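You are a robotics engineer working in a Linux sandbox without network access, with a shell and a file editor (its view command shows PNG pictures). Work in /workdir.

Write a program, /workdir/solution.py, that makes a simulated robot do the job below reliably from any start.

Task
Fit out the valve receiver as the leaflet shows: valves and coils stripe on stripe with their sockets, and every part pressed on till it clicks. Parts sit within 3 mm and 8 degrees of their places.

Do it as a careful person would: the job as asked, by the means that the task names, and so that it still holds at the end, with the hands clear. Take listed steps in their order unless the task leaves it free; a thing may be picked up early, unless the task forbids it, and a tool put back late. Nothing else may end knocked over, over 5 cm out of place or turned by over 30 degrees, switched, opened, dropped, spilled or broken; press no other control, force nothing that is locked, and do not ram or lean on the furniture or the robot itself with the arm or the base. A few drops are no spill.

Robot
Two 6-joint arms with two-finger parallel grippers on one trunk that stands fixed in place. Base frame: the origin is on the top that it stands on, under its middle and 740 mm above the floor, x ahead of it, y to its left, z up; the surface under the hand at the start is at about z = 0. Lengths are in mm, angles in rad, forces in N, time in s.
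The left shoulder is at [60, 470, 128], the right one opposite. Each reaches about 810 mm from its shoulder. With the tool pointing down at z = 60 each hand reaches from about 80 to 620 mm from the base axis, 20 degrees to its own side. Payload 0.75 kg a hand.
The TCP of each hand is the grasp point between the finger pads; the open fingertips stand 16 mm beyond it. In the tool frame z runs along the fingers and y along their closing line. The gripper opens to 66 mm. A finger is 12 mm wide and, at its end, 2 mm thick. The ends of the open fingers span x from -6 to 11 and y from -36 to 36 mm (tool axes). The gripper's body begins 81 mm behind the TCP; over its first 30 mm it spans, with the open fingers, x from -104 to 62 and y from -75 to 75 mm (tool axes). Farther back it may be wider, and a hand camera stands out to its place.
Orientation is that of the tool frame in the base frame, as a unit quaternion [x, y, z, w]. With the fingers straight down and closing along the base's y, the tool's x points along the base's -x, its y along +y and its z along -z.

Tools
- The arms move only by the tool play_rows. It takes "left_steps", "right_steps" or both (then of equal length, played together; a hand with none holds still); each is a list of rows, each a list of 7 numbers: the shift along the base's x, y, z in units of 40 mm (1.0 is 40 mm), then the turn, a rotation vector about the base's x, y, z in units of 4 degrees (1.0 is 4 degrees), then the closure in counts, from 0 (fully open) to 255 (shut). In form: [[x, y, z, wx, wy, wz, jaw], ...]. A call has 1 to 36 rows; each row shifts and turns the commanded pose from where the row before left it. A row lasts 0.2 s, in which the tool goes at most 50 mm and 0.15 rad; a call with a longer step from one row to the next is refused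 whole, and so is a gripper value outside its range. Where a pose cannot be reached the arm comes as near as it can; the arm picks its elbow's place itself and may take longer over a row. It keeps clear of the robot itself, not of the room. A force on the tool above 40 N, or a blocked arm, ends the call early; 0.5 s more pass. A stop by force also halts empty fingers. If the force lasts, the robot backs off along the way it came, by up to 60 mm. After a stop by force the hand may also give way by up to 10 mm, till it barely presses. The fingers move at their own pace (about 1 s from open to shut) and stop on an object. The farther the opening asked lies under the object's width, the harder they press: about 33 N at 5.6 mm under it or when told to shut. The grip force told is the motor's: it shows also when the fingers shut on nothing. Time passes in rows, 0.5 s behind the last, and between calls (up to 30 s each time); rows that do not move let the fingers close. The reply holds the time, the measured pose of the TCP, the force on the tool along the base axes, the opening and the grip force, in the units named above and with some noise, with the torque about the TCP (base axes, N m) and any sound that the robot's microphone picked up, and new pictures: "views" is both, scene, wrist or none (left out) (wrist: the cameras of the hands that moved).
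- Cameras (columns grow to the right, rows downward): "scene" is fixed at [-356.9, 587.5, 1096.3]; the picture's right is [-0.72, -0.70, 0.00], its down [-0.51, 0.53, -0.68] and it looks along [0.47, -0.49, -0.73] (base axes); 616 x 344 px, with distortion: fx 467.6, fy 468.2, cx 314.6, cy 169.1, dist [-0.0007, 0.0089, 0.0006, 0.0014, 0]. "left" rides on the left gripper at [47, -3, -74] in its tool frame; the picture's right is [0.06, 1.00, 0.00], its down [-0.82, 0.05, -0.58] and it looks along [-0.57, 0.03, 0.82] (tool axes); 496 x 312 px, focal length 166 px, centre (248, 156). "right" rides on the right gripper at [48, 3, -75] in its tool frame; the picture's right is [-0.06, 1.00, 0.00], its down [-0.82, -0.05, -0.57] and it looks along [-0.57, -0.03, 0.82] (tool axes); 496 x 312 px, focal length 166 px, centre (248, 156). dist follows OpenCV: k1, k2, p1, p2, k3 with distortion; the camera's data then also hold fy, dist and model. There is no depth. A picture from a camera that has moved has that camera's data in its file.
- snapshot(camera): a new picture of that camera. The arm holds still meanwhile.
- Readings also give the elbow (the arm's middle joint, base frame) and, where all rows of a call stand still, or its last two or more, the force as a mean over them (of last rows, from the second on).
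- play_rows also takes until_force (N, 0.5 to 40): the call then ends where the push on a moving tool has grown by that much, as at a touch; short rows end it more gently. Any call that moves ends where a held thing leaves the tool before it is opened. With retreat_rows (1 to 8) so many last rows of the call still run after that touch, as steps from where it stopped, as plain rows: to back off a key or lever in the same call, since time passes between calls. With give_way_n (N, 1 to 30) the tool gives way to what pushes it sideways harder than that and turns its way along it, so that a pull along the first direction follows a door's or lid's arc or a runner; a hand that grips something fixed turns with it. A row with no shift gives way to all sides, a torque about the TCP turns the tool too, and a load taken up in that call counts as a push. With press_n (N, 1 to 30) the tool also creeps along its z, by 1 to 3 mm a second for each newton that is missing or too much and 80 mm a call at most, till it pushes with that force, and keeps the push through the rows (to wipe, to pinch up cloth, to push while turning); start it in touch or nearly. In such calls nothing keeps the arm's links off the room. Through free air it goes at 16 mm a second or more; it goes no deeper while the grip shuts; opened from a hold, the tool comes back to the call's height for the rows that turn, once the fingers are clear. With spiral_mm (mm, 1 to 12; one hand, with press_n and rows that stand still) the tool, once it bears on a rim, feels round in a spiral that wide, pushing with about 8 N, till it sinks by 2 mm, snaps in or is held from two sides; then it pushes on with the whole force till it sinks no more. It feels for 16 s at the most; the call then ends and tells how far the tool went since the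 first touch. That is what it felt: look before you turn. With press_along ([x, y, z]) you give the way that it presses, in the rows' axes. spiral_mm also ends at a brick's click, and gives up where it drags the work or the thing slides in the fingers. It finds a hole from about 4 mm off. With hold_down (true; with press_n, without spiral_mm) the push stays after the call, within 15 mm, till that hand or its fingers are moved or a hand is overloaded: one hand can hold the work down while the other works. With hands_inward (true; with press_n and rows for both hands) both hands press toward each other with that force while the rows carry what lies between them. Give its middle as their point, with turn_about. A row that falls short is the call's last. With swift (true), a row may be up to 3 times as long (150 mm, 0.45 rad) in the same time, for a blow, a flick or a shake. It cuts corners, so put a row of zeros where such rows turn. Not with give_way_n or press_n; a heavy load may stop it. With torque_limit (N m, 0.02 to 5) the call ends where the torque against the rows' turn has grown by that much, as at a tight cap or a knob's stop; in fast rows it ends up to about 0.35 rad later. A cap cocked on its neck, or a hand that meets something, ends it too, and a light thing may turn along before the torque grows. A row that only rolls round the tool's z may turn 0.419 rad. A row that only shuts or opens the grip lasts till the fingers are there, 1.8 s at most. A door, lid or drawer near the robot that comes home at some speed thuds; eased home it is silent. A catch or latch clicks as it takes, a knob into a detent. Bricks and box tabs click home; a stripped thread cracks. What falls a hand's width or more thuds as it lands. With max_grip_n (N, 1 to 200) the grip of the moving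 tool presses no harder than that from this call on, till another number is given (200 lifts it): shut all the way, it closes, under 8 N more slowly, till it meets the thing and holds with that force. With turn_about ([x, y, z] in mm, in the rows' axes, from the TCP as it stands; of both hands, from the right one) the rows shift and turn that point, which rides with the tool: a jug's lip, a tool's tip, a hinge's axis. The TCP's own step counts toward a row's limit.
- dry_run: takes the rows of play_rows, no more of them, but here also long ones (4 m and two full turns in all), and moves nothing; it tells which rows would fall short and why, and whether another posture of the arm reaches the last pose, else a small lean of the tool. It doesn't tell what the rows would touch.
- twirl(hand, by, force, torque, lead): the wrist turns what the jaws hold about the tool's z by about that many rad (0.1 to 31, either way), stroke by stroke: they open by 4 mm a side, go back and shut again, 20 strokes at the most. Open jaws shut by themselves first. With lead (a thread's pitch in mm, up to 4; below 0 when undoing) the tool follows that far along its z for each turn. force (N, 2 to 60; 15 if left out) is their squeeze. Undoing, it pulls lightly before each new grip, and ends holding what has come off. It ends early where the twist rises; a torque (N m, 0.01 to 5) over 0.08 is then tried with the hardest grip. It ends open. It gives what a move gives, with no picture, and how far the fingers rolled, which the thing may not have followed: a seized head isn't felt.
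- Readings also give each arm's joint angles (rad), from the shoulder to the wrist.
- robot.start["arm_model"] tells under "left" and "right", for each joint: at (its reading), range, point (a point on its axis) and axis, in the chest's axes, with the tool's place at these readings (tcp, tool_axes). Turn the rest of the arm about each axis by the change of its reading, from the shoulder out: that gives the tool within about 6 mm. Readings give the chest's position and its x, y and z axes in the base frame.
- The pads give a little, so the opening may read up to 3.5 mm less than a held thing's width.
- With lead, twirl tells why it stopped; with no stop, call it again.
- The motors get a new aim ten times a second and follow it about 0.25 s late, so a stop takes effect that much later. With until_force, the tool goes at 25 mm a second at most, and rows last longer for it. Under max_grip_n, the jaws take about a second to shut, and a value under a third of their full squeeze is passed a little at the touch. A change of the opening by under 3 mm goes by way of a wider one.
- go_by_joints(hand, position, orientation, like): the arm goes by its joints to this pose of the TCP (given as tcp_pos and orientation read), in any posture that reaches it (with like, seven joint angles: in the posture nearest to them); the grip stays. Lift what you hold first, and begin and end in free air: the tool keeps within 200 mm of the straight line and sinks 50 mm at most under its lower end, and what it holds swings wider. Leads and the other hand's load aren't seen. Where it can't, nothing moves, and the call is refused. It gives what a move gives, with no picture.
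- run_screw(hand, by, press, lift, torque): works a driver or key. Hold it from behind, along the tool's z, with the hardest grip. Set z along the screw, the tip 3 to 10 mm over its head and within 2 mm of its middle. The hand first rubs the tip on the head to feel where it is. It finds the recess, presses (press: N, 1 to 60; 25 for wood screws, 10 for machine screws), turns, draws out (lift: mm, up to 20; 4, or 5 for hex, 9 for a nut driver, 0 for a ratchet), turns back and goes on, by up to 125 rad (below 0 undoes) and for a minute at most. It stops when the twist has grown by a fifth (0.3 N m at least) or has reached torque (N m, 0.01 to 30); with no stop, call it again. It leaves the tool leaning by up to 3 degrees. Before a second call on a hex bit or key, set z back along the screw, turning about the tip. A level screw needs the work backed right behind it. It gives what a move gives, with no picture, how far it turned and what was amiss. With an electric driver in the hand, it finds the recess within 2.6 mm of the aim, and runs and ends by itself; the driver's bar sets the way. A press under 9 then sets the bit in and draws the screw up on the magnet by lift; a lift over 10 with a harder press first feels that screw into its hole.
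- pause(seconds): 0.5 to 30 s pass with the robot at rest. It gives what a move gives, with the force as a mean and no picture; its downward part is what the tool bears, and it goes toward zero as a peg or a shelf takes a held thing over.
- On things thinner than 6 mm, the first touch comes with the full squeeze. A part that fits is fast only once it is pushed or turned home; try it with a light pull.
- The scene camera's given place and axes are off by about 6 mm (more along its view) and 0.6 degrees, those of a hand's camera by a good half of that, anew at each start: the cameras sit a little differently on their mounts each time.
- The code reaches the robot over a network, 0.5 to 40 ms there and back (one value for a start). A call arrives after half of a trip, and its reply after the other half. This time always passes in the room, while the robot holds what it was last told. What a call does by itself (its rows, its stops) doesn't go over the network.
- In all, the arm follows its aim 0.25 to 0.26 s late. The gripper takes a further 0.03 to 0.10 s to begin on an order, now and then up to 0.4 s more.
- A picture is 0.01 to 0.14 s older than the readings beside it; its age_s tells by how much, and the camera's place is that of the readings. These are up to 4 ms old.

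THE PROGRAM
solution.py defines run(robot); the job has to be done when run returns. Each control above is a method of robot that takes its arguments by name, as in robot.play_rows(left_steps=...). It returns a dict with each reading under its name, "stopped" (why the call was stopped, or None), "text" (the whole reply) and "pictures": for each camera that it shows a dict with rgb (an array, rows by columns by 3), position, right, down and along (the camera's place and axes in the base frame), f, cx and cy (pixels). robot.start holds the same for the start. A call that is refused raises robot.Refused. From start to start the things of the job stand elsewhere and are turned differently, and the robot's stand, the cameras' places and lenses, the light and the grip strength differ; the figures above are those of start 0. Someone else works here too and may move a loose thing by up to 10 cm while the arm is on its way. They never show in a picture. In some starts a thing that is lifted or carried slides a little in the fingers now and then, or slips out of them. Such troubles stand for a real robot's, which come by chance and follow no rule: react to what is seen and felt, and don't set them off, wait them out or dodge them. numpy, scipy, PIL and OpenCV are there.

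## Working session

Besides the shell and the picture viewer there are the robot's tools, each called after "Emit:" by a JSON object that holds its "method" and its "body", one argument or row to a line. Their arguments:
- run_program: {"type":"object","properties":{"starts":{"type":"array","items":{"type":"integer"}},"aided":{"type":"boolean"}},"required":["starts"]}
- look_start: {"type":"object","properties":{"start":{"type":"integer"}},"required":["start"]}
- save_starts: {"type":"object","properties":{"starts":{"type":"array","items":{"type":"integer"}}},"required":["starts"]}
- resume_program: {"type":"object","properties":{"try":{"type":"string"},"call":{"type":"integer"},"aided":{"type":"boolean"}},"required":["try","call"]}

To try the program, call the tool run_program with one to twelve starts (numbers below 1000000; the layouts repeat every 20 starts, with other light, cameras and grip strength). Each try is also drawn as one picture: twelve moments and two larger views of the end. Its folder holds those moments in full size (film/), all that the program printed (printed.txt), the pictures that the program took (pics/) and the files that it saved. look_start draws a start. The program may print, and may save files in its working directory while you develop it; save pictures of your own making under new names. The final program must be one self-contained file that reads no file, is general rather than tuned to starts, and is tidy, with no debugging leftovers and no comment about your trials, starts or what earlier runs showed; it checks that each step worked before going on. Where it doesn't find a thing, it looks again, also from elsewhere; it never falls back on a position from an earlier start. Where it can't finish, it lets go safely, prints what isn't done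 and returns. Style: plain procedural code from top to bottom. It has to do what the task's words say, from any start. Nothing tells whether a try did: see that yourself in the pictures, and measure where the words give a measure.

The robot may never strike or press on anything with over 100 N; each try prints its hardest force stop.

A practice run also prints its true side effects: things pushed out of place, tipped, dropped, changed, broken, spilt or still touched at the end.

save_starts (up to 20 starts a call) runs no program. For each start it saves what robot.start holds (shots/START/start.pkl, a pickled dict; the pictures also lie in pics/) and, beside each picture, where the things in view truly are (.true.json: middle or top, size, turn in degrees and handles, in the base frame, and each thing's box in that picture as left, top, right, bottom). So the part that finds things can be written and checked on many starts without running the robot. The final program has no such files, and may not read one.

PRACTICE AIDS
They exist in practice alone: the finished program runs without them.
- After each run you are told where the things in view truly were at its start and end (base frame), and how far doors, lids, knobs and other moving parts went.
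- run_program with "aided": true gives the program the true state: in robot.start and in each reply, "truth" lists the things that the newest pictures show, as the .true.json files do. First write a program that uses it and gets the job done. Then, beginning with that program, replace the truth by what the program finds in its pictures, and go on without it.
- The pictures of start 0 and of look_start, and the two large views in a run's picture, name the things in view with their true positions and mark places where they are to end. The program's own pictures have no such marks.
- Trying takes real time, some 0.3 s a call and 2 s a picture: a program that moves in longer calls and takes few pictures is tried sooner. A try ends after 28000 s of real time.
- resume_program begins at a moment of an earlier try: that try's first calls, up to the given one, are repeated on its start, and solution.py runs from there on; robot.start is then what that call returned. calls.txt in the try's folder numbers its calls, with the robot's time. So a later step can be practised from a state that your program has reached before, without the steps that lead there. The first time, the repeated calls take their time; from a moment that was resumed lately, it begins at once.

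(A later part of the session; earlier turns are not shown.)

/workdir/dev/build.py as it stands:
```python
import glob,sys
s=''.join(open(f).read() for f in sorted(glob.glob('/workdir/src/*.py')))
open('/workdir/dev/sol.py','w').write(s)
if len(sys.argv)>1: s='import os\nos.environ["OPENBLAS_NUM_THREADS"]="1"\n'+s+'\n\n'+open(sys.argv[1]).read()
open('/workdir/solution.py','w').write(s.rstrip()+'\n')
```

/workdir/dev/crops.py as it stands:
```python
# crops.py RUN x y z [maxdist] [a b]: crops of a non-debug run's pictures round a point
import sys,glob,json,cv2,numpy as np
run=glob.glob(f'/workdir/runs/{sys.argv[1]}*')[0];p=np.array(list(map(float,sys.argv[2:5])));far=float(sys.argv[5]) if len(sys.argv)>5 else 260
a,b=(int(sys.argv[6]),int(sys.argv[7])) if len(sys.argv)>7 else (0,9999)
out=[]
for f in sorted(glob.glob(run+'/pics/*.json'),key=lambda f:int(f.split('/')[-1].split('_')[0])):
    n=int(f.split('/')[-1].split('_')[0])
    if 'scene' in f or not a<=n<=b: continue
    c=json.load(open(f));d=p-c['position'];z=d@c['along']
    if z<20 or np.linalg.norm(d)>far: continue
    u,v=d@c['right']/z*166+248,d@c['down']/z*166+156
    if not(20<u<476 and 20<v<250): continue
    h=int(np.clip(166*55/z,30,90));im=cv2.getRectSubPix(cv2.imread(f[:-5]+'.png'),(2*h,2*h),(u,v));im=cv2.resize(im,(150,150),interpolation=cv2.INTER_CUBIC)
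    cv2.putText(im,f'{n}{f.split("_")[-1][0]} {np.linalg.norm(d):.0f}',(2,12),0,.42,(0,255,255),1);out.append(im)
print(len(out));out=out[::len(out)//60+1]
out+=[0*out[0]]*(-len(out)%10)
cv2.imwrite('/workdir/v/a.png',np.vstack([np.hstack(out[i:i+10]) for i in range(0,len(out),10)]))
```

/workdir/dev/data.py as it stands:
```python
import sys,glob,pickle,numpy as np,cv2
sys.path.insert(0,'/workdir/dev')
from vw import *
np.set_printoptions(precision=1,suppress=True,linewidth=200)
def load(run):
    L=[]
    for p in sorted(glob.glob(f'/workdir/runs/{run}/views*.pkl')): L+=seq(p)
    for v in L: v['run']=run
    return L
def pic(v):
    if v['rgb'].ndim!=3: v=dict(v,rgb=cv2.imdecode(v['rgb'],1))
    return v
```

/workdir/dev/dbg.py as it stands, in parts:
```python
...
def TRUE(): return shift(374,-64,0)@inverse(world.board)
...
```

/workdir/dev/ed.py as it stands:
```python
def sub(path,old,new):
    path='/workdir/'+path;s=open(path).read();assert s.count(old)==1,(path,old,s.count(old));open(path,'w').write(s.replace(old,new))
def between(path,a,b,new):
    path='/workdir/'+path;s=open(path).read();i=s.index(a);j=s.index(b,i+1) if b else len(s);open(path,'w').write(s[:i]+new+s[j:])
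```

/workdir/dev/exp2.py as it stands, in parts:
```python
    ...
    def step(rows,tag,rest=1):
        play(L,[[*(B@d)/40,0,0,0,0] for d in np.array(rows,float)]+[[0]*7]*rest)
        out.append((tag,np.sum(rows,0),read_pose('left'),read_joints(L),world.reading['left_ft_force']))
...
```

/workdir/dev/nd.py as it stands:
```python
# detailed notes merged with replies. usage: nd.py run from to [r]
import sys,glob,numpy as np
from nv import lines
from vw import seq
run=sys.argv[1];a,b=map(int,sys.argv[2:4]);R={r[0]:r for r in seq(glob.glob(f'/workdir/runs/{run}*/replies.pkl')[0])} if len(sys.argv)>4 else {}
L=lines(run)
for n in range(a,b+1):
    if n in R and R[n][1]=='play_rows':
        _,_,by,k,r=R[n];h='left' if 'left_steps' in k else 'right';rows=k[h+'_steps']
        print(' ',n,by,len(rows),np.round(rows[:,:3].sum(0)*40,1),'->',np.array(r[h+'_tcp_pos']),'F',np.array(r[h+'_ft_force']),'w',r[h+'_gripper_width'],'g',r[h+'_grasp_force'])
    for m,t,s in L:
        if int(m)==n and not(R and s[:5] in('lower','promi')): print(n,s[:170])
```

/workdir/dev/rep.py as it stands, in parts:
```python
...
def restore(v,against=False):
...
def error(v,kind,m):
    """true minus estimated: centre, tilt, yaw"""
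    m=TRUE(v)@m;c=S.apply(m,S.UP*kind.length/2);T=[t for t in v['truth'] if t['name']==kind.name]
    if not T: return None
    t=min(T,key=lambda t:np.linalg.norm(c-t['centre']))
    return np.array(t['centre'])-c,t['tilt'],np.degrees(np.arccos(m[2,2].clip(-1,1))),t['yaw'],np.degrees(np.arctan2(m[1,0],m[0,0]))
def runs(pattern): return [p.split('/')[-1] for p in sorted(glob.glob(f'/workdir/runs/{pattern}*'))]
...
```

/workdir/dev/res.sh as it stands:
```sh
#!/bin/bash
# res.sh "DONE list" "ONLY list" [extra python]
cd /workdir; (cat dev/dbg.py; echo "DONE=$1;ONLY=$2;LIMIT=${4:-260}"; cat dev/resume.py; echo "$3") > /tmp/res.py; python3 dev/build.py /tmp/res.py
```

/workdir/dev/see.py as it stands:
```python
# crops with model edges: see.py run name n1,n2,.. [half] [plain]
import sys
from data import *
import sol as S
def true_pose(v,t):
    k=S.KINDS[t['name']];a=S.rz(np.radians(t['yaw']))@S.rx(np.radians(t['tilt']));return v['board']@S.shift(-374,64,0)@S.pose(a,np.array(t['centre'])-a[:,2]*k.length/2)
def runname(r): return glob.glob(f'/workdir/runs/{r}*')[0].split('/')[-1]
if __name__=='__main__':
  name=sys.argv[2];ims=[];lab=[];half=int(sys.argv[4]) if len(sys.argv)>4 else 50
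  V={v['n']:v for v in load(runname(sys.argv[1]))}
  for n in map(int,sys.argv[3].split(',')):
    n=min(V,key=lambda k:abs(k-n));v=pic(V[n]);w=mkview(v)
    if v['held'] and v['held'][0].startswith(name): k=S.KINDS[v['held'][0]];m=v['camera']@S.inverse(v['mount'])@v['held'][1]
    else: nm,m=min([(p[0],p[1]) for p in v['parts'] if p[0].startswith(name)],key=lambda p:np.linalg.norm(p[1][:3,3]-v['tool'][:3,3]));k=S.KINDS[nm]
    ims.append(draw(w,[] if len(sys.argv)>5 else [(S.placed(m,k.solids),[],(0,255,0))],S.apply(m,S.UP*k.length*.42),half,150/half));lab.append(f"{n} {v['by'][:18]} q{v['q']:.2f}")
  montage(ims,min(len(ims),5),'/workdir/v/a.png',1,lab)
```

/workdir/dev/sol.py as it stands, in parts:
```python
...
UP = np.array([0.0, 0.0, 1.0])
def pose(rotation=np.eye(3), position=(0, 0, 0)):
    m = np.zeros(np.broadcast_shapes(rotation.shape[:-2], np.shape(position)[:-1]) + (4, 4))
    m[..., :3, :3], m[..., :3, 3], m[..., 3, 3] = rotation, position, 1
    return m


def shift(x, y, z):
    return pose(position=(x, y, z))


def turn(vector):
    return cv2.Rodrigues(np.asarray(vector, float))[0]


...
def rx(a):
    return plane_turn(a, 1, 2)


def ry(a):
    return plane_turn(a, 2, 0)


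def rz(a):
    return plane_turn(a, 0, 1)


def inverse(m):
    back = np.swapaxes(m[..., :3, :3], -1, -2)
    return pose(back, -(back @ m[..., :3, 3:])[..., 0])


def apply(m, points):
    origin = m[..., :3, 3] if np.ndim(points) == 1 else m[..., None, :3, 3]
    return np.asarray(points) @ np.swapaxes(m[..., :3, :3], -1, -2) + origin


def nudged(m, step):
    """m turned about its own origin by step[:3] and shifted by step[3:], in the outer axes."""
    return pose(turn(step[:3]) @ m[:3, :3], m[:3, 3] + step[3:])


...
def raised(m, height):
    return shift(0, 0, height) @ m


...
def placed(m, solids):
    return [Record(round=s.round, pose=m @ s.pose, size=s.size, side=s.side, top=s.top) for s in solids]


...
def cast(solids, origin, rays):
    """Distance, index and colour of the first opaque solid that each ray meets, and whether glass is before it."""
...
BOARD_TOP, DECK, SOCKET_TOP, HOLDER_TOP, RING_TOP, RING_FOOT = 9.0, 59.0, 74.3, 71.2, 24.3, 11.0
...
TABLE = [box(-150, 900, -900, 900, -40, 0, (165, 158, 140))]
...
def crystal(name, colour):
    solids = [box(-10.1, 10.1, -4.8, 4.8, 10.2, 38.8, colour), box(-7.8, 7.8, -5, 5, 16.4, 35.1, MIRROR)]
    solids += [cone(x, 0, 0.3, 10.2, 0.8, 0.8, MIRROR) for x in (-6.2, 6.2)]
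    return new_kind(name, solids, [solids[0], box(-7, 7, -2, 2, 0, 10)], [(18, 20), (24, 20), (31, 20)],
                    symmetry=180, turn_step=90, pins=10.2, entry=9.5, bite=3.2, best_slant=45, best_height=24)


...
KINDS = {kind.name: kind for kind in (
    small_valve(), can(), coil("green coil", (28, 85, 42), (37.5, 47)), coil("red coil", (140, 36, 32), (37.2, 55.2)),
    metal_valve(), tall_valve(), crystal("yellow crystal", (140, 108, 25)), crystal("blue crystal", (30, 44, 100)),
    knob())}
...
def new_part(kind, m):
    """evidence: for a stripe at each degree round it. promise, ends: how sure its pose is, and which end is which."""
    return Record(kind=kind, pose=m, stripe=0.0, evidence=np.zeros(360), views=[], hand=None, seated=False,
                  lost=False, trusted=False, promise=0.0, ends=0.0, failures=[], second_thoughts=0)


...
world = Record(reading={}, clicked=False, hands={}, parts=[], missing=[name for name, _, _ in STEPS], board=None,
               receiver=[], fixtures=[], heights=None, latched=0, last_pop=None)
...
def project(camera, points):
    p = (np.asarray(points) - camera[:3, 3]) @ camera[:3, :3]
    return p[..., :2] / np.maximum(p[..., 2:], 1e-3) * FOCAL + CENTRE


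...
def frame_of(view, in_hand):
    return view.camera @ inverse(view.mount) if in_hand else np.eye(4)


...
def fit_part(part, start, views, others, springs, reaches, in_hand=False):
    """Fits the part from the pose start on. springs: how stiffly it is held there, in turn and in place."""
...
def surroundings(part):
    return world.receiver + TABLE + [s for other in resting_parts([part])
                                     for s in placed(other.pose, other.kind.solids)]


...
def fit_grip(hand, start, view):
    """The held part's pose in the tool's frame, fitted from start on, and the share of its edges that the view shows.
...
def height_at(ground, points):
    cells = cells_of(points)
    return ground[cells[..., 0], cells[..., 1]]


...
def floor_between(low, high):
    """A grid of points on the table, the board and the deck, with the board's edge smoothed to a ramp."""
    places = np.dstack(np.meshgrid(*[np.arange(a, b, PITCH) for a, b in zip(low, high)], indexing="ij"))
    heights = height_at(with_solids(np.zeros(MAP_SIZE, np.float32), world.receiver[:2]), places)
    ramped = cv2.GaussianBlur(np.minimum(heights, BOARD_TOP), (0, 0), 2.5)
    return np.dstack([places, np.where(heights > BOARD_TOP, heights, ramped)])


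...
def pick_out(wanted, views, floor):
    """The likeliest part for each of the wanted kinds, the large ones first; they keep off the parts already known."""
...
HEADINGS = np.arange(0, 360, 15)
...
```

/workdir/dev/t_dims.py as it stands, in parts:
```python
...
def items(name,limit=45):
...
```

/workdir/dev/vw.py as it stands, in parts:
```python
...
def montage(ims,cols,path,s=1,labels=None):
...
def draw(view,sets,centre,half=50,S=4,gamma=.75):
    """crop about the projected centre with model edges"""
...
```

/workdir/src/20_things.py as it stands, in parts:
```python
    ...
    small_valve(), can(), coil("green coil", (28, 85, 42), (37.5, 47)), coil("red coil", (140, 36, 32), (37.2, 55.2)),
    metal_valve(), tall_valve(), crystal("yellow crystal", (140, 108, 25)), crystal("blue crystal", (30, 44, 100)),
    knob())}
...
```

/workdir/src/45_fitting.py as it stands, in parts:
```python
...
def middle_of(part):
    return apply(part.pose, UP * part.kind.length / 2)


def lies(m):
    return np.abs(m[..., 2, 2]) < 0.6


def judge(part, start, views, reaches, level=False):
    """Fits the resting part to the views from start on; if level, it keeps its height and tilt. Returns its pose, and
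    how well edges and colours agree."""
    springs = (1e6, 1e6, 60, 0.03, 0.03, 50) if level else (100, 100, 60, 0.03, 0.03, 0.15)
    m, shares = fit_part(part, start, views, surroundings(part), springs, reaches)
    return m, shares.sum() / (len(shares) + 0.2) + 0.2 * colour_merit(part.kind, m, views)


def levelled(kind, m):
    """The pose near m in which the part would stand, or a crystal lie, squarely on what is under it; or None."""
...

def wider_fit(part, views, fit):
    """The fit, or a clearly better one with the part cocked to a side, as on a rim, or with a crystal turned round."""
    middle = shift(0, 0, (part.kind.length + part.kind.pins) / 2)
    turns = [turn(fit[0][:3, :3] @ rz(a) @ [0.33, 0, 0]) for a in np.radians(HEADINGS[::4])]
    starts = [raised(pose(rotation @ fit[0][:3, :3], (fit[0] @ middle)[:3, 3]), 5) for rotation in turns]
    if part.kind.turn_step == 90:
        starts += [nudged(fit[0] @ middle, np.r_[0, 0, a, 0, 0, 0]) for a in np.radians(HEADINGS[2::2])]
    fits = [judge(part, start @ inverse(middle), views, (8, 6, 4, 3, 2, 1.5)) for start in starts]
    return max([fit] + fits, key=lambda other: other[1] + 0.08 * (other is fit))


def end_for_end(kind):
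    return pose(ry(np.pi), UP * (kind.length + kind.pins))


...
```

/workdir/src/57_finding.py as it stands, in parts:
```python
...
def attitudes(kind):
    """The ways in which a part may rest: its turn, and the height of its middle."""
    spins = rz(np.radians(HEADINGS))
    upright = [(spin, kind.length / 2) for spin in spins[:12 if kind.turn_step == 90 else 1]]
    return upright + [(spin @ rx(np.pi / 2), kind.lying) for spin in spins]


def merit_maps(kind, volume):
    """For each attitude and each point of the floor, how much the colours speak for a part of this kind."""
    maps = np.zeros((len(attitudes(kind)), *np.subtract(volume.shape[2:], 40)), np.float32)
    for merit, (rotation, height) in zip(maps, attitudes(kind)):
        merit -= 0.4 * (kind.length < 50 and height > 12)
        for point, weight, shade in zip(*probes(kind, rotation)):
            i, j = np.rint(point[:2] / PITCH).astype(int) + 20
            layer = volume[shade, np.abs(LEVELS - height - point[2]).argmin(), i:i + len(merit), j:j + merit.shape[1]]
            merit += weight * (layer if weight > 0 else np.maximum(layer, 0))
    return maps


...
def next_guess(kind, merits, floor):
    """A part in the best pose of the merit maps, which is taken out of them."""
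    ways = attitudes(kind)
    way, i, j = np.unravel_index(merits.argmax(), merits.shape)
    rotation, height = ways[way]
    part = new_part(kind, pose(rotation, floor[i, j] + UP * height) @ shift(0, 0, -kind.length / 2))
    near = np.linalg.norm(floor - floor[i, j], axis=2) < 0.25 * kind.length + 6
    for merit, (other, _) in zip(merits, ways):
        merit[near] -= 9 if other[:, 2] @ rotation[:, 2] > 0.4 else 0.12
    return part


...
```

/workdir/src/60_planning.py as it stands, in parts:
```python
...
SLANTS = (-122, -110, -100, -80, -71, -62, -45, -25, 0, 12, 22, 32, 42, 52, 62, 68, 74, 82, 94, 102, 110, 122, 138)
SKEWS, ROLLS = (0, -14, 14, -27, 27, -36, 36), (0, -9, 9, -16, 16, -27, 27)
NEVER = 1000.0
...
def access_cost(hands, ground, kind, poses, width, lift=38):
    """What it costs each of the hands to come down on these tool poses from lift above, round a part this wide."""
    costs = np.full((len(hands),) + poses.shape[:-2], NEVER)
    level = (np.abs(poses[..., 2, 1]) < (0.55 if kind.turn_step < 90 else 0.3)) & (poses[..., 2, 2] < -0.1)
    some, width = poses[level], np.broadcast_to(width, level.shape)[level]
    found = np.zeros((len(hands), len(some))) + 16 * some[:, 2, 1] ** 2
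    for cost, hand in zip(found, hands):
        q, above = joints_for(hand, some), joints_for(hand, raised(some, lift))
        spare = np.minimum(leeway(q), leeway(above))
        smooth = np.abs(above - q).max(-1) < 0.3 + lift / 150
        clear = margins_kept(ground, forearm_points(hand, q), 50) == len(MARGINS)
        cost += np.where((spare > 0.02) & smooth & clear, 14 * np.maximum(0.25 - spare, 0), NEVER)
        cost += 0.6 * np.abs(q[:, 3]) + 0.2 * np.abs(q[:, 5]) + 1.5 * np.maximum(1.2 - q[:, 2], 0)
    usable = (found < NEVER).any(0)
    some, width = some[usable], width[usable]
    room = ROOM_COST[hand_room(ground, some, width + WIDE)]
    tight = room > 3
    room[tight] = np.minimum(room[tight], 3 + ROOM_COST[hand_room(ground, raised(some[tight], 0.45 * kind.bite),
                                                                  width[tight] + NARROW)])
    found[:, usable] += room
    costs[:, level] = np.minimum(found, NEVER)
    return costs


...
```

```bash
cd /workdir; cat > /tmp/e.py <<'E'
import sys;sys.path.insert(0,'/workdir/dev')
from ed import *
between('src/45_fitting.py','def levelled(','def wider_fit(','''def levelled(kind, m):
    """The pose near m in which the part would stand, or a crystal lie, squarely on what is under it; or None."""
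    upright = np.abs(m[2, :3]).argmax()
    axis, middle = m[:3, upright], apply(m, UP * kind.length / 2)
    under = 500 - cast(world.receiver + TABLE, np.r_[middle[:2], 500], -UP[None])[0][0]
    sunk = bool(kind.stripe) and min(abs(under - RING_TOP), abs(under - SOCKET_TOP)) < 0.3
    height = under + (kind.widest / 2, kind.lying, kind.length / 2 - sunk * (RING_TOP - RING_FOOT))[upright]
    if abs(axis[2]) < 0.95 or abs(middle[2] - height) > 8 or lies(m) and kind.turn_step < 90:
        return None
    rotation = turn(np.cross(axis, UP) * np.sign(axis[2])) @ m[:3, :3]
    return pose(rotation, (*middle[:2], height)) @ shift(0, 0, -kind.length / 2)


def rolled(kind, m):
    """The other poses in which a crystal may lie about m: flat, on its edge, or leaning on a step."""
    roll = np.arctan2(m[2, 0], m[2, 1])
    rolls = [a for a in np.radians([0, -33, 33, 90]) if abs(np.sin(a - roll)) > 0.25]
    poses = [m @ pose(rz(a - roll)) for a in rolls if kind.turn_step == 90 and lies(m)]
    return [raised(other, (height_at(world.heights, points) - points[:, 2]).max())
            for other in poses for points in [apply(other, kind.points)]]


def best_fit(part, views, fits):
    """The best of these fits and of those with the part rolled, or a level one near it unless that is clearly worse."""
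    best = max(fits, key=lambda fit: fit[1])
    fits = [judge(part, start, views, (6, 4, 3, 2, 1.5)) for start in rolled(part.kind, best[0])]
    m, promise = max([best] + fits, key=lambda fit: fit[1] + 0.03 * (fit is best))
    starts = [start for start in (levelled(part.kind, m), levelled(part.kind, part.pose)) if start is not None]
    level = [judge(part, start, views, (6, 4, 3, 2, 1.5), True) for start in starts]
    return max(level + [(m, promise)], key=lambda fit: fit[1] + 0.07 * (fit[0] is not m))


''')
E
python3 /tmp/e.py; python3 dev/build.py dev/dbg.py; cd dev; cat > t_roll.py <<'E'
# t_roll.py run name a b : finder near the true crystal, with the roll
from rep import *
import time
def go(run,name,a,b,show=False):
    run=runname(run);V=[v for v in load(run) if a<=v['n']<=b];T=[t for v in V for t in v['truth'] if t['name']==name]
    if not T: return
    t=T[-1];c=S.apply(S.inverse(TRUE(V[-1])),np.array(t['centre']))
    views=[restore(v,True)[1] for v in V];S.world.heights=np.load(f'/workdir/runs/{run}/heights.npy').astype(np.float32);S.world.parts=[p for p in S.world.parts if p.kind.name!=name or p.seated]
    t0=time.time();F=S.pick_out([name],views,S.floor_between(c[:2]-100,c[:2]+100))
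    for p in F: print(run,name[:4],len(views),'views %.0fs'%(time.time()-t0),'err',S.middle_of(p)-c,'roll %.0f'%np.degrees(np.arctan(p.pose[2,0]/p.pose[2,1])),'tilt %.0f/%d'%(np.degrees(np.arccos(p.pose[2,2])),t['tilt']),'span',t['foot_top_z'],'promise %.2f'%p.promise,'ends %.2f'%p.ends,flush=True)
    if F and show:
        p=F[0];montage([draw(w,[(S.placed(p.pose,p.kind.solids),[],(0,255,0))],S.middle_of(p),30,5) for w in p.views],5,'/workdir/v/a.png')
if __name__=='__main__':
    go('033','blue crystal',0,52);go('033','blue crystal',53,111);go('021_start49','blue crystal',0,50);go('023_start69','blue crystal',0,50);go('023_start69','blue crystal',0,58,True)
E
python3 t_roll.py 2>&1 | tail; grep picked ../runs/033*/notes.txt ../runs/023_start69/notes.txt | cut -c1-50,50-400 | grep -o -E "^[^ ]*|blue crystal[^]]*\][^]]*" | head -20
```

```text
  File "/workdir/dev/t_roll.py", line 14, in <module>
    go('033','blue crystal',0,52);go('033','blue crystal',53,111);go('021_start49','blue crystal',0,50);go('023_start69','blue crystal',0,50);go('023_start69','blue crystal',0,58,True)
                                                                  ~~^^^^^^^^^^^^^^^^^^^^^^^^^^^^^^^^^^^
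  File "/workdir/dev/t_roll.py", line 8, in go
    views=[restore(v,True)[1] for v in V];S.world.heights=np.load(f'/workdir/runs/{run}/heights.npy').astype(np.float32);S.world.parts=[p for p in S.world.parts if p.kind.name!=name or p.seated]
                                                          ~~~~~~~^^^^^^^^^^^^^^^^^^^^^^^^^^^^^^^^^^^^
    fid = stack.enter_context(open(os.fspath(file), "rb"))
                              ~~~~^^^^^^^^^^^^^^^^^^^^^^^
FileNotFoundError: [Errno 2] No such file or directory: '/workdir/runs/021_start49/heights.npy'
../runs/033_start309/notes.txt:50
blue crystal [408.6 259.4 19.4] 0.41 1.00
../runs/033_start309/notes.txt:64
blue crystal [192.7 33.0 5.8] 0.40 0.08
../runs/033_start309/notes.txt:75
blue crystal [408.2 259.7 17.1] 0.33 1.00
../runs/033_start309/notes.txt:81
blue crystal [408.2 259.7 17.1] 0.33 1.00
../runs/023_start69/notes.txt:49
../runs/023_start69/notes.txt:58
../runs/023_start69/notes.txt:64
../runs/023_start69/notes.txt:324
../runs/023_start69/notes.txt:545
blue crystal [178.6 56.2 5.4] 0.85 0.65
```

```bash
cd /workdir/dev; sed -i "s|S.world.heights=np.load(f'/workdir/runs/{run}/heights.npy').astype(np.float32);|S.map_room([]);|" t_roll.py; python3 t_roll.py 2>&1 | tail
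```

```text
033_start309 blue 23 views 8s err [ 0.2 -0.5 -0.8] roll 90 tilt 90/90 span [0.0, 21.0] promise 0.85 ends 0.23
033_start309 blue 23 views 13s err [-0.5  0.6 -0.8] roll 4 tilt 93/90 span [0.0, 21.0] promise 0.30 ends 0.03
021_start49 blue 22 views 10s err [ 0.3 -0.3 -0.4] roll 32 tilt 92/90 span [0.0, 19.0] promise 0.90 ends 1.06
023_start69 blue 22 views 8s err [ 0.2 -0.1 -0.9] roll 30 tilt 91/90 span [0.0, 19.0] promise 0.79 ends 0.56
023_start69 blue 26 views 9s err [ 0.2 -0.1 -0.9] roll 31 tilt 91/90 span [0.0, 19.0] promise 0.78 ends 0.53
```

```bash
cd /workdir; cat > /tmp/e.py <<'E'
import sys;sys.path.insert(0,'/workdir/dev')
from ed import *
between('src/45_fitting.py','def wider_fit(','def end_for_end(','''def wider_fit(part, views, fit):
    """The fit, or a clearly better one with the part cocked to a side, as on a rim, or a crystal turned or rolled."""
    middle = shift(0, 0, (part.kind.length + part.kind.pins) / 2)
    turns = [turn(fit[0][:3, :3] @ rz(a) @ [0.33, 0, 0]) for a in np.radians(HEADINGS[::4])]
    starts = [raised(pose(rotation @ fit[0][:3, :3], (fit[0] @ middle)[:3, 3]), 5) for rotation in turns]
    if part.kind.turn_step == 90:
        starts += [nudged(fit[0] @ middle, np.r_[0, 0, a, 0, 0, 0]) for a in np.radians(HEADINGS[2::2])]
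    starts = [start @ inverse(middle) for start in starts] + rolled(part.kind, fit[0])
    fits = [judge(part, start, views, (8, 6, 4, 3, 2, 1.5)) for start in starts]
    return max([fit] + fits, key=lambda other: other[1] + 0.08 * (other is fit))


''')
sub('src/57_finding.py','''    return upright + [(spin @ rx(np.pi / 2), kind.lying) for spin in spins]
''','''    on_edge = [(spin @ ry(np.pi / 2), kind.widest / 2) for spin in spins if kind.turn_step == 90]
    return upright + [(spin @ rx(np.pi / 2), kind.lying) for spin in spins] + on_edge
''')
sub('src/57_finding.py','''        merit -= 0.4 * (kind.length < 50 and height > 12)
''','''        merit -= 0.4 * (kind.length < 50 and height > 12) + 0.2 * (abs(rotation[2, 0]) > 0.5)
''')
sub('src/57_finding.py','''        merit[near] -= 9 if other[:, 2] @ rotation[:, 2] > 0.4 else 0.12
''','''        merit[near] -= 9 if min(other[:, 2] @ rotation[:, 2], other[2] @ rotation[2]) > 0.4 else 0.12
''')
E
python3 /tmp/e.py; python3 dev/build.py dev/dbg.py; cd dev; python3 t_roll.py 2>&1 | tail; cat > t_roll2.py <<'E'
from t_roll import *
R=[r for p in ('022','023','024','025','026','030') for r in runs(p) if r!='026_start100']
for r in R[int(sys.argv[1])::2]:
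    for name in ('blue crystal','yellow crystal'): go(r,name,0,50)
E
(python3 t_roll2.py 0 > /tmp/r0.txt 2>&1 & python3 t_roll2.py 1 > /tmp/r1.txt 2>&1 ; wait) & sleep 500; cat /tmp/r0.txt /tmp/r1.txt | cut -c5-140
```

```text
033_start309 blue 23 views 9s err [ 0.2 -0.5 -0.8] roll 90 tilt 90/90 span [0.0, 21.0] promise 0.85 ends 0.23
033_start309 blue 23 views 8s err [ 0.2 -0.6  0.3] roll -90 tilt 90/90 span [0.0, 21.0] promise 0.91 ends 0.55
021_start49 blue 22 views 9s err [ 0.3 -0.3 -0.4] roll 32 tilt 92/90 span [0.0, 19.0] promise 0.90 ends 1.06
023_start69 blue 22 views 9s err [ 0.2 -0.1 -0.9] roll 30 tilt 91/90 span [0.0, 19.0] promise 0.79 ends 0.56
023_start69 blue 26 views 8s err [ 0.2 -0.1 -0.9] roll 31 tilt 91/90 span [0.0, 19.0] promise 0.78 ends 0.53
start51 blue 22 views 8s err [-0.1 -0.3 -0.2] roll 1 tilt 90/90 span [0.0, 10.0] promise 0.89 ends 0.67
start51 yell 22 views 14s err [-0.   0.1  0.5] roll 2 tilt 91/90 span [0.0, 10.0] promise 0.60 ends 0.69
start53 blue 22 views 7s err [-0.1 -0.3  0.1] roll 0 tilt 90/90 span [9.0, 19.0] promise 0.71 ends 0.51
start53 yell 22 views 13s err [-0.  -0.5 -1. ] roll -2 tilt 90/90 span [9.0, 19.0] promise 0.65 ends 0.78
start55 blue 22 views 8s err [-0.4 -0.3 -0.3] roll -0 tilt 90/90 span [9.0, 19.0] promise 0.66 ends 0.46
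start55 yell 22 views 13s err [-0.6 -1.4 -1.2] roll 3 tilt 94/90 span [9.0, 19.0] promise 0.61 ends 0.56
start57 blue 22 views 8s err [ 1.1 -0.3  0.4] roll -1 tilt 88/90 span [9.0, 19.0] promise 0.68 ends 0.67
start57 yell 22 views 12s err [-0.3 -0.4 -0.3] roll -2 tilt 92/90 span [0.0, 10.0] promise 0.74 ends 0.86
start59 blue 22 views 12s err [-0.4  0.5  0.1] roll -9 tilt 105/107 span [0.0, 25.0] promise 0.78 ends 0.61
start59 yell 22 views 13s err [ 0.1 -0.5 -0.1] roll -3 tilt 91/90 span [9.0, 19.0] promise 0.53 ends 0.95
start70 blue 22 views 12s err [ 0.3  0.1 -0.6] roll 3 tilt 89/90 span [9.0, 19.0] promise 0.76 ends 0.60
start70 yell 22 views 11s err [ 0.2  0.  -0.2] roll 1 tilt 89/90 span [9.0, 19.0] promise 0.52 ends 0.84
start61 blue 22 views 8s err [-0.  -0.1 -0.1] roll -0 tilt 90/90 span [9.0, 19.0] promise 0.69 ends 0.52
start61 yell 22 views 11s err [-0.8  0.5  0.6] roll 2 tilt 89/90 span [0.0, 10.0] promise 0.45 ends 0.70
start64 blue 22 views 7s err [0.4 0.  0.4] roll 1 tilt 89/90 span [9.0, 19.0] promise 0.67 ends 0.79
start64 yell 22 views 13s err [0.2 0.3 0.1] roll 1 tilt 89/90 span [9.0, 19.0] promise 0.56 ends 0.81
start78 blue 22 views 8s err [-0.1 -0.1 -0.2] roll -2 tilt 90/90 span [9.0, 19.0] promise 0.83 ends 0.58
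start78 yell 22 views 12s err [ 0.5  0.4 -0.6] roll -3 tilt 91/90 span [9.0, 19.0] promise 0.58 ends 0.55
start60 blue 21 views 7s err [-0.2  0.   0.1] roll -1 tilt 91/90 span [9.0, 19.0] promise 0.81 ends 1.16
start60 yell 21 views 9s err [ 1.1 -0.2 -1.2] roll -1 tilt 90/90 span [0.0, 10.0] promise 0.65 ends 0.43
start67 blue 22 views 12s err [-0.1  0.5 -1.6] roll -3 tilt 75/69 span [-4.0, 20.0] promise 0.47 ends 0.34
start67 yell 22 views 12s err [ 0.6 -0.3  1.5] roll -2 tilt 89/90 span [9.0, 19.0] promise 0.54 ends 0.81
start81 blue 22 views 12s err [-0.2 -0.1 -0.1] roll -2 tilt 90/90 span [9.0, 19.0] promise 0.73 ends 0.49
start81 yell 22 views 11s err [14.8 74.7  4.1] roll -90 tilt 90/90 span [0.0, 10.0] promise 0.37 ends 0.09
start101 blue 22 views 13s err [-0.2 -0.1 -0.1] roll 0 tilt 91/90 span [9.0, 19.0] promise 0.77 ends 0.48
start101 yell 22 views 11s err [-0.5  0.3 -0. ] roll 2 tilt 89/90 span [0.0, 10.0] promise 0.62 ends 0.67
start103 blue 22 views 7s err [ 0.5 -0.2  0.3] roll 2 tilt 92/90 span [0.0, 10.0] promise 0.89 ends 0.74
start103 yell 22 views 13s err [-0.7 -0.4 -0.1] roll -1 tilt 91/90 span [9.0, 19.0] promise 0.43 ends 0.33
start105 blue 22 views 6s err [-0.8 -0.  -0.5] roll -0 tilt 90/90 span [0.0, 10.0] promise 0.91 ends 0.71
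start105 yell 22 views 7s err [ 0.8 -0.   0.4] roll 1 tilt 90/90 span [0.0, 10.0] promise 0.71 ends 0.69
start106 blue 22 views 8s err [-0.4 -0.1 -0.4] roll -1 tilt 90/90 span [9.0, 19.0] promise 0.79 ends 0.56
start106 yell 22 views 14s err [ 0.6 -0.3  0.6] roll -0 tilt 90/90 span [0.0, 10.0] promise 0.61 ends 0.75
start108 blue 22 views 7s err [ 0.1  0.1 -0.4] roll -0 tilt 92/90 span [0.0, 10.0] promise 0.99 ends 0.67
start108 yell 22 views 7s err [-0.2  0.6  0.2] roll -1 tilt 92/90 span [9.0, 19.0] promise 0.72 ends 0.86
start278 blue 22 views 7s err [-0.2 -0.1 -0.2] roll -0 tilt 90/90 span [9.0, 19.0] promise 0.75 ends 0.42
start278 yell 22 views 13s err [ 0.4 -0.2 -0.1] roll 2 tilt 88/90 span [9.0, 19.0] promise 0.60 ends 0.68
start52 blue 22 views 8s err [ 0.1 -0.2 -0.4] roll -0 tilt 90/90 span [0.0, 10.0] promise 0.79 ends 0.40
start52 yell 22 views 13s err [ 0.3 -0.2  0.2] roll -2 tilt 91/90 span [0.0, 10.0] promise 0.47 ends 0.44
start54 blue 22 views 7s err [-0.5 -0.3  0. ] roll -0 tilt 90/90 span [0.0, 10.0] promise 0.93 ends 1.01
start54 yell 22 views 13s err [ 0.1 -0.4 -0.7] roll 1 tilt 93/90 span [9.0, 19.0] promise 0.67 ends 0.77
start56 blue 22 views 8s err [-0.6 -0.2  0. ] roll 1 tilt 92/90 span [0.0, 10.0] promise 0.77 ends 0.43
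start56 yell 22 views 13s err [-0.5 -0.4 -0.5] roll -3 tilt 90/90 span [0.0, 10.0] promise 0.58 ends 0.69
start58 blue 22 views 8s err [ 0.1 -0.2 -0.4] roll 0 tilt 90/90 span [9.0, 19.0] promise 0.75 ends 0.19
start58 yell 22 views 12s err [1.  0.2 1. ] roll -0 tilt 88/90 span [9.0, 19.0] promise 0.61 ends 0.76
start69 blue 22 views 10s err [ 0.2 -0.1 -0.9] roll 30 tilt 91/90 span [0.0, 19.0] promise 0.79 ends 0.56
start69 yell 22 views 13s err [ 0.2 -0.6  0.5] roll -3 tilt 89/90 span [0.0, 10.0] promise 0.57 ends 0.69
start72 blue 22 views 7s err [ 0.2 -0.2 -0.2] roll 1 tilt 93/90 span [0.0, 10.0] promise 0.75 ends 0.54
start72 yell 22 views 10s err [ 0.  -0.1  0.1] roll -3 tilt 90/90 span [0.0, 10.0] promise 0.55 ends 0.68
start62 blue 22 views 6s err [-0.3 -0.2  0.2] roll -1 tilt 90/90 span [9.0, 19.0] promise 0.72 ends 0.72
start62 yell 22 views 7s err [ 0.2 -0.3 -0.6] roll -35 tilt 0/2 span [0.0, 40.0] promise 0.80 ends 1.00
start65 blue 22 views 7s err [-0.7 -0.1 -0.2] roll 1 tilt 91/90 span [0.0, 10.0] promise 0.93 ends 0.73
start65 yell 22 views 12s err [0.3 0.2 0.5] roll 3 tilt 89/90 span [0.0, 10.0] promise 0.60 ends 0.67
start79 blue 22 views 12s err [-0.5  0.3 -0.6] roll -9 tilt 106/107 span [0.0, 25.0] promise 0.63 ends 0.33
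start79 yell 22 views 12s err [ 0.  -0.8 -0.3] roll -0 tilt 92/90 span [9.0, 19.0] promise 0.48 ends 1.07
start66 blue 22 views 11s err [-0.7  0.1 -0.4] roll -3 tilt 89/90 span [9.0, 19.0] promise 0.65 ends 0.34
start66 yell 22 views 12s err [ 0.9 -0.2  0.1] roll -1 tilt 90/90 span [0.0, 10.0] promise 0.41 ends 0.58
start68 blue 22 views 7s err [ 0.2 -0.1 -0.6] roll -0 tilt 91/90 span [0.0, 10.0] promise 0.89 ends 0.57
start68 yell 22 views 7s err [ 0.1 -0.3 -0.2] roll 0 tilt 93/90 span [9.0, 19.0] promise 0.69 ends 0.88
start83 blue 22 views 7s err [ 0.5 -0.1  0.3] roll -0 tilt 90/90 span [0.0, 10.0] promise 0.89 ends 0.72
start83 yell 22 views 11s err [-0.1  0.7  0.1] roll 2 tilt 88/90 span [9.0, 19.0] promise 0.55 ends 0.30
start102 blue 22 views 7s err [-0.  -0.3  0.1] roll -1 tilt 90/90 span [9.0, 19.0] promise 0.66 ends 1.02
start102 yell 22 views 9s err [ 0.2 -0.4 -0.6] roll 2 tilt 0/2 span [0.0, 40.0] promise 0.61 ends 1.00
start104 blue 21 views 11s err [0.1 0.  0.1] roll 0 tilt 90/90 span [9.0, 19.0] promise 0.50 ends 0.62
start104 yell 21 views 11s err [0.3 0.3 0.3] roll 1 tilt 89/90 span [9.0, 19.0] promise 0.50 ends 0.60
start100 blue 22 views 7s err [-0.4 -0.2 -0.1] roll -2 tilt 90/90 span [9.0, 19.0] promise 0.75 ends 1.01
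start100 yell 22 views 10s err [ 0.3 -0.  -1.3] roll 3 tilt 89/90 span [0.0, 10.0] promise 0.67 ends 0.44
start107 blue 22 views 13s err [-0.2  0.  -0. ] roll 0 tilt 70/69 span [-4.0, 20.0] promise 0.68 ends 0.84
start107 yell 22 views 8s err [ 0.5 -0.2  0.6] roll -0 tilt 91/90 span [9.0, 19.0] promise 0.67 ends 0.98
start270 blue 22 views 13s err [ 0.2  0.3 -0.3] roll 3 tilt 89/90 span [9.0, 19.0] promise 0.74 ends 0.92
start270 yell 22 views 12s err [ 0.5 -0.2  0.1] roll 2 tilt 90/90 span [9.0, 19.0] promise 0.59 ends 0.97
```

```bash
cd /workdir; cat > /tmp/e.py <<'E'
import sys;sys.path.insert(0,'/workdir/dev')
from ed import *
sub('src/60_planning.py','''(np.abs(poses[..., 2, 1]) < (0.55 if kind.turn_step < 90 else 0.3))''','''(np.abs(poses[..., 2, 1]) < 0.55)''')
sub('src/60_planning.py','(0, -9, 9, -16, 16, -27, 27)','(0, -9, 9, -16, 16)')
E
python3 /tmp/e.py; python3 dev/build.py dev/dbg.py; cd dev; cat > t_yel.py <<'E'
from rep import *
R=[r for p in ('022','024','025','030') for r in runs(p)]
cols=[(140,108,25),(165,128,30),(190,148,35),(165,132,50),(190,152,58),(210,170,55)];A={k:[] for k in('far','near','hand')}
for r in R:
    V=load(r)
    for v in V:
        if v['q']<0.2 and not v['held']: continue
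        held=v['held'] and v['held'][0]=='yellow crystal'
        if v['held'] and not held: continue
        P=[p for w in V if w['n']>=max(v['n'],62) for p in w['parts'] if p[0]=='yellow crystal'][:1]
        if not held:
            if not P or P[0][3] or P[0][4]: continue
            m=P[0][1];d=np.linalg.norm(m[:3,3]-v['camera'][:3,3]);px=S.project(v['camera'],m[:3,3])
            if d>290 or not(30<px[0]<466 and 30<px[1]<280): continue
        hand,view=restore(v,True);row=[]
        for c in cols:
            k=S.crystal('yellow crystal',c)
            if held: hand.held.kind=k;row.append(S.fit_grip(hand,hand.grip,view)[1])
            else:
                S.world.parts=[p for p in S.world.parts if p.kind.name!='yellow crystal'];row.append(S.judge(S.new_part(k,m),m,[view],(4,3,2,1.5))[1])
        if max(row)>0.3: A['hand' if held else 'near' if d<190 else 'far'].append(row)
for k,a in A.items(): a=np.array(a);print(k,len(a),a.mean(0).round(2).tolist(),np.percentile(a,15,0).round(2).tolist())
E
timeout 560 python3 t_yel.py 2>&1 | tail
```

```text
far 121 [0.56, 0.56, 0.57, 0.61, 0.6, 0.59] [0.42, 0.41, 0.4, 0.45, 0.42, 0.39]
near 80 [0.71, 0.73, 0.75, 0.79, 0.8, 0.79] [0.59, 0.61, 0.64, 0.66, 0.67, 0.66]
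hand 58 [0.61, 0.59, 0.57, 0.6, 0.57, 0.55] [0.55, 0.51, 0.49, 0.52, 0.49, 0.48]
```

```bash
cd /workdir; sed -i 's/crystal("yellow crystal", (140, 108, 25))/crystal("yellow crystal", (165, 132, 50))/' src/20_things.py; dev/res.sh "list(range(9))" "[9]" "" 200
```

```text
(no output)
```

Emit:
{"method": "resume_program", "body": {
  "try": "032_start309",
  "call": 513,
  "aided": true
}}

```text
start 309: the program ran to its end; ended at 1163 s after 82 calls; force stops 0; side effects: none; picture: runs/034_start309/film.png
truly, at the start (base frame, mm): small valve middle [221.0, 74.0, 24.0], turned 25.0 degrees; small valve middle [523.0, -78.0, 24.0], turned 40.0 degrees; tall valve middle [500.0, -347.0, 30.0], turned -119.0 degrees; black metal valve middle [187.0, -257.0, 42.0], turned -52.0 degrees; red coil middle [308.0, -331.0, 25.0], turned -174.0 degrees; green coil middle [402.0, -262.0, 25.0], turned -27.0 degrees; blue crystal middle [203.0, 30.0, 10.0], turned -14.0 degrees; yellow crystal middle [174.0, -93.0, 5.0], turned -22.0 degrees; screening can middle [612.0, 182.0, 47.0], turned 8.0 degrees; fluted knob middle [110.0, 133.0, 11.0], turned 99.0 degrees; screening can middle [508.0, 7.0, 56.0], turned -62.0 degrees; fluted knob middle [247.0, -37.0, 20.0], turned -14.0 degrees; receiver chassis middle [374.0, -64.0, 65.0], turned -90.0 degrees; blue work board middle [374.0, -64.0, 13.0], turned -90.0 degrees; orange t-shirt middle [278.0, 398.0, 51.0], its own corners (two of the hem, then the upper outer ends) [[279.0, 484.0, 1.0], [250.0, 446.0, 2.0], [187.0, 320.0, 1.0], [207.0, 464.0, 1.0]], the middle of its top edge [241.0, 344.0, 77.0], 11% lying open; receiver leaflet middle [661.0, -69.0, 133.0], turned -90.0 degrees
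truly, at the end (base frame, mm): tall valve middle [372.0, -50.0, 117.0], turned -89.0 degrees; black metal valve middle [366.0, -120.0, 103.0], turned -91.0 degrees; red coil middle [432.0, -12.0, 101.0], turned -88.0 degrees; green coil middle [374.0, 20.0, 101.0], turned -89.0 degrees; blue crystal middle [312.0, -24.0, 81.0], turned 85.0 degrees; yellow crystal middle [312.0, -80.0, 81.0], turned 90.0 degrees; screening can middle [432.0, 52.0, 106.0], turned 23.0 degrees; fluted knob middle [110.0, 133.0, 11.0], turned 99.0 degrees; screening can middle [432.0, -76.0, 106.0], turned -92.0 degrees; fluted knob middle [247.0, -37.0, 20.0], turned -14.0 degrees; green t-shirt middle [329.0, -518.0, 42.0], its own corners (two of the hem, then the upper outer ends) [[293.0, -397.0, 2.0], [195.0, -551.0, 11.0], [266.0, -576.0, 11.0], [343.0, -464.0, 1.0]], the middle of its top edge [277.0, -623.0, 8.0], 12% lying open; folded blue t-shirt middle [582.0, 387.0, 29.0], turned -89.0 degrees; folded blue t-shirt middle [588.0, 394.0, 10.0], turned -91.0 degrees; receiver chassis middle [374.0, -64.0, 65.0], turned -90.0 degrees
Not fitted: fluted knob, fluted knob
real 144 cpu 40 calls 78 views 27 seated 10
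```

```bash
cd /workdir/dev; python3 nd.py 034 44 200 | cut -c1-170 | head -90
```

```text
50 picked [[fluted knob [101.7 139.4 10.5] 0.85 1.00] [fluted knob [235.6 -32.7 19.5] 0.82 1.00] [blue crystal [195.1 34.7 10.0] 0.87 0.35]]
50 STEP 9 blue crystal
50 early 0 0
50 choice blue crystal 29.98 left (189,26,21 h-103 l-28 r14) 17.80
52 promise 0.86
52 seen [0.0 -0.1 -0.8] [-0.5 -0.7 -0.3] stripe 0.00 0.00 0.84
54 promise 0.82
54 seen [-0.3 0.2 0.8] [0.1 -0.4 0.6] stripe 0.00 0.00 0.84
54 pick open 27.60 pose [199.3 53.6 10.1] [-0.23 -0.97 0.00]
55 swoop [3.4 1.2 21.8] [-1.6 -0.3 0.1] 2.00
56 swoop [0.7 0.7 5.4] [-0.0 -0.2 -0.0] 2.00
57 lower [0.5 0.4 0.5] -0.20
58 shut 9.00 expected 9.60
59 lift [-0.4 3.1 6.9] -5.40
61    true held [-0.4 -0.7 2.6] 166.00 90
61 share 0.60 0.60
61 grip 0.50 9.00 [19.0 -0.1 24.2] [-0.88 -0.00 -0.47] stripe 0.00 0.00
61 target 9.96 True [300.7 -20.9 61.7] [0.00 0.00 1.00]
63    true held [-0.5 2.1 -0.3] 92.00 2
63 share 0.53 0.53
63 grip 0.55 9.00 [19.1 -0.3 24.3] [-0.88 0.01 -0.47] stripe 0.00 0.00
63 line up (300,-8,89 h-91 l61 r0) True
64 swoop [1.6 -2.0 6.9] [0.1 0.1 0.0] 2.40
65 swoop [0.9 1.8 2.6] [0.2 0.1 0.1] 2.00
66 swoop [-2.3 -1.7 5.9] [-0.4 -0.1 -0.0] 2.10
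67 swoop [1.6 -0.3 3.0] [0.0 -0.2 0.1] 1.70
68 lower [1.8 0.1 10.4] 1.40
69 lower [2.2 -1.6 10.0] 6.30
70 rub [2.3 -2.6 10.0] [-0.8 0.5 -0.1] 7.90
71 rub [-0.0 -1.6 9.4] [-0.6 0.0 -0.3] 2.40
72 !! play_rows None snap
72 rub [0.6 0.5 -0.2] [0.8 -1.2 -0.6] 1.20
73 opened [0.1 0.7 -0.4] True
73 way out 19.20 [1.2 36.0 20.0]
77 promise 0.67
77 left [0.2 0.6 -0.2] [-0.0 -0.3 -1.4]
78 END
```

Emit:
{"method": "resume_program", "body": {
  "try": "032_start309",
  "call": 474,
  "aided": true
}}

```text
start 309: the program ran to its end; ended at 1062 s after 79 calls; force stops 0; side effects: none; picture: runs/035_start309/film.png
truly, at the start (base frame, mm): small valve middle [221.0, 74.0, 24.0], turned 25.0 degrees; small valve middle [523.0, -78.0, 24.0], turned 40.0 degrees; tall valve middle [500.0, -347.0, 30.0], turned -119.0 degrees; black metal valve middle [187.0, -257.0, 42.0], turned -52.0 degrees; red coil middle [308.0, -331.0, 25.0], turned -174.0 degrees; green coil middle [402.0, -262.0, 25.0], turned -27.0 degrees; blue crystal middle [203.0, 30.0, 10.0], turned -14.0 degrees; yellow crystal middle [174.0, -93.0, 5.0], turned -22.0 degrees; screening can middle [612.0, 182.0, 47.0], turned 8.0 degrees; fluted knob middle [110.0, 133.0, 11.0], turned 99.0 degrees; screening can middle [508.0, 7.0, 56.0], turned -62.0 degrees; fluted knob middle [247.0, -37.0, 20.0], turned -14.0 degrees; receiver chassis middle [374.0, -64.0, 65.0], turned -90.0 degrees; blue work board middle [374.0, -64.0, 13.0], turned -90.0 degrees; orange t-shirt middle [278.0, 398.0, 51.0], its own corners (two of the hem, then the upper outer ends) [[279.0, 484.0, 1.0], [250.0, 446.0, 2.0], [187.0, 320.0, 1.0], [207.0, 464.0, 1.0]], the middle of its top edge [241.0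, 344.0, 77.0], 11% lying open; receiver leaflet middle [661.0, -69.0, 133.0], turned -90.0 degrees
truly, at the end (base frame, mm): tall valve middle [372.0, -50.0, 117.0], turned -89.0 degrees; black metal valve middle [366.0, -120.0, 103.0], turned -91.0 degrees; red coil middle [432.0, -12.0, 101.0], turned -88.0 degrees; green coil middle [374.0, 20.0, 101.0], turned -89.0 degrees; blue crystal middle [312.0, -24.0, 81.0], turned 93.0 degrees; yellow crystal middle [312.0, -80.0, 81.0], turned 90.0 degrees; screening can middle [432.0, 52.0, 106.0], turned 23.0 degrees; fluted knob middle [110.0, 133.0, 11.0], turned 99.0 degrees; screening can middle [432.0, -76.0, 106.0], turned -92.0 degrees; fluted knob middle [247.0, -37.0, 20.0], turned -14.0 degrees; orange t-shirt middle [278.0, 398.0, 51.0], its own corners (two of the hem, then the upper outer ends) [[279.0, 484.0, 1.0], [250.0, 446.0, 2.0], [187.0, 320.0, 1.0], [207.0, 464.0, 1.0]], the middle of its top edge [241.0, 344.0, 77.0], 11% lying open; green t-shirt middle [329.0, -518.0, 42.0], its own corners (two of the hem, then the upper outer ends) [[293.0, -397.0, 2.0], [195.0, -551.0, 11.0], [266.0, -576.0, 11.0], [343.0, -464.0, 1.0]], the middle of its top edge [277.0, -623.0, 8.0], 12% lying open; folded blue t-shirt middle [582.0, 387.0, 29.0], turned -89.0 degrees; folded blue t-shirt middle [588.0, 394.0, 10.0], turned -91.0 degrees; receiver chassis middle [374.0, -64.0, 65.0], turned -90.0 degrees
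Not fitted: fluted knob, fluted knob
real 262 cpu 39 calls 75 views 27 seated 10
```

```bash
cd /workdir/dev; python3 nd.py 035 44 200 | cut -c1-170 | head -70
```

```text
49 picked [[fluted knob [237.3 -35.0 19.5] 0.86 1.00] [fluted knob [100.4 134.8 10.5] 0.84 1.00] [blue crystal [192.6 32.2 9.7] 0.85 0.43]]
49 STEP 9 blue crystal
49 early 0 0
49 choice blue crystal 8.35 left (188,22,20 h-101 l-30 r11) 17.80
51 promise 0.93
51 seen [0.3 -0.1 -1.6] [-2.8 -1.7 -0.3] stripe 0.00 0.00 0.43
53 promise 0.88
53 seen [0.1 0.0 -0.3] [-0.1 0.3 -0.4] stripe 0.00 0.00 0.43
53 pick open 38.00 pose [196.6 51.1 8.7] [-0.20 -0.98 0.00]
54 swoop [3.3 -2.6 22.9] [-1.7 -0.4 0.4] 1.90
55 swoop [0.1 1.4 3.9] [0.0 -0.1 -0.1] 2.50
56 lower [0.0 1.7 1.0] -0.50
57 shut 20.80 expected 20.00
58 lift [-1.1 4.0 5.3] -5.30
60    true held [-0.5 -0.3 1.2] -13.00 92
60 share 0.65 0.65
60 grip 0.52 19.90 [17.3 0.4 24.6] [-0.88 -0.03 -0.47] stripe 0.00 0.00
60 target 7.78 True [302.0 -22.0 61.7] [0.00 0.00 1.00]
62    true held [-1.1 0.4 1.0] 101.00 1
62 share 0.62 0.62
62 grip 0.38 19.90 [17.3 0.5 24.6] [-0.88 -0.03 -0.47] stripe 0.00 0.00
62 line up (288,-21,87 h0 l62 r-1) True
63 swoop [-0.3 0.3 7.4] [0.0 -0.1 0.3] 1.80
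64 lower [-0.2 -0.3 13.0] 0.90
65 lower [0.6 -1.1 10.4] 2.40
66 lower [1.1 -1.9 10.2] 5.50
67 lower [2.2 -2.9 10.3] 10.80
68 rub [2.6 -2.8 10.3] [-1.0 -0.9 -0.9] 4.10
69 !! play_rows None snap
69 rub [-0.1 0.1 -0.3] [0.8 0.1 -1.3] -0.60
70 opened [-0.2 0.1 -0.3] True
70 way out 39.30 [0.0 0.0 20.0]
74 promise 0.64
74 left [1.1 0.2 -0.3] [0.4 -1.2 3.5]
75 END
```

```bash
cd /workdir; python3 dev/build.py dev/dbg.py; cd dev; cat > t_twist.py <<'E'
from rep import *
R=[r for p in ('021','022','023','024','025','026','030','034','035') for r in runs(p)]
def yawerr(v,m):
    e=error(v,S.KINDS[v['held'][0]],m);return e and (e[3]-e[4]+90)%180-90
out=[]
for r in R:
    for v in load(r):
        if not(v['held'] and 'crystal' in v['held'][0] and v['by']=='check_grip/press_home'): continue
        hand,view=restore(v);F=S.frame_of(view,True);e0=yawerr(v,F@hand.grip)
        if e0 is None: continue
        row=[e0,yawerr(v,F@S.fit_grip(hand,hand.grip,view)[0])];sh=[]
        for tw in (-16,-8,0,8,16):
            st=hand.grip@S.pose(S.rz(np.radians(tw+e0)))
            m,s=S.fit_part(hand.held,st,[view],S.surroundings(hand.held),(2000,6e4,600,6,.3,6),(8,6,4,3,2,1.5),True);row.append(yawerr(v,F@m));sh.append(s[0])
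        out.append((r,v['n'],v['held'][0][0],row,sh))
pickle.dump(out,open('/tmp/tw.pkl','wb'))
A=np.array([o[3] for o in out]);H=np.array([o[4] for o in out]);print(len(A),'mean',A.mean(0),'sd',A.std(0),'share',H.mean(0).round(2).tolist())
for o in out:
    if abs(o[3][0])>3 or abs(o[3][1])>3: print(o[:3],np.array(o[3]),np.round(o[4],2).tolist())
E
timeout 560 python3 t_twist.py 2>&1 | tail -30; python3 see.py 035 blue 53,60,62 30
```

```text
87 mean [  0.2   0.1  16.    7.9  -0.   -7.9 -15.9] sd [1.3 1.3 0.3 0.3 0.2 0.3 0.3] share [0.52, 0.58, 0.6, 0.59, 0.51]
('035_start309', 62, 'b') [ 10.2  10.1  16.1   7.9   0.1  -8.  -16.2] [0.61, 0.63, 0.69, 0.63, 0.59]
```

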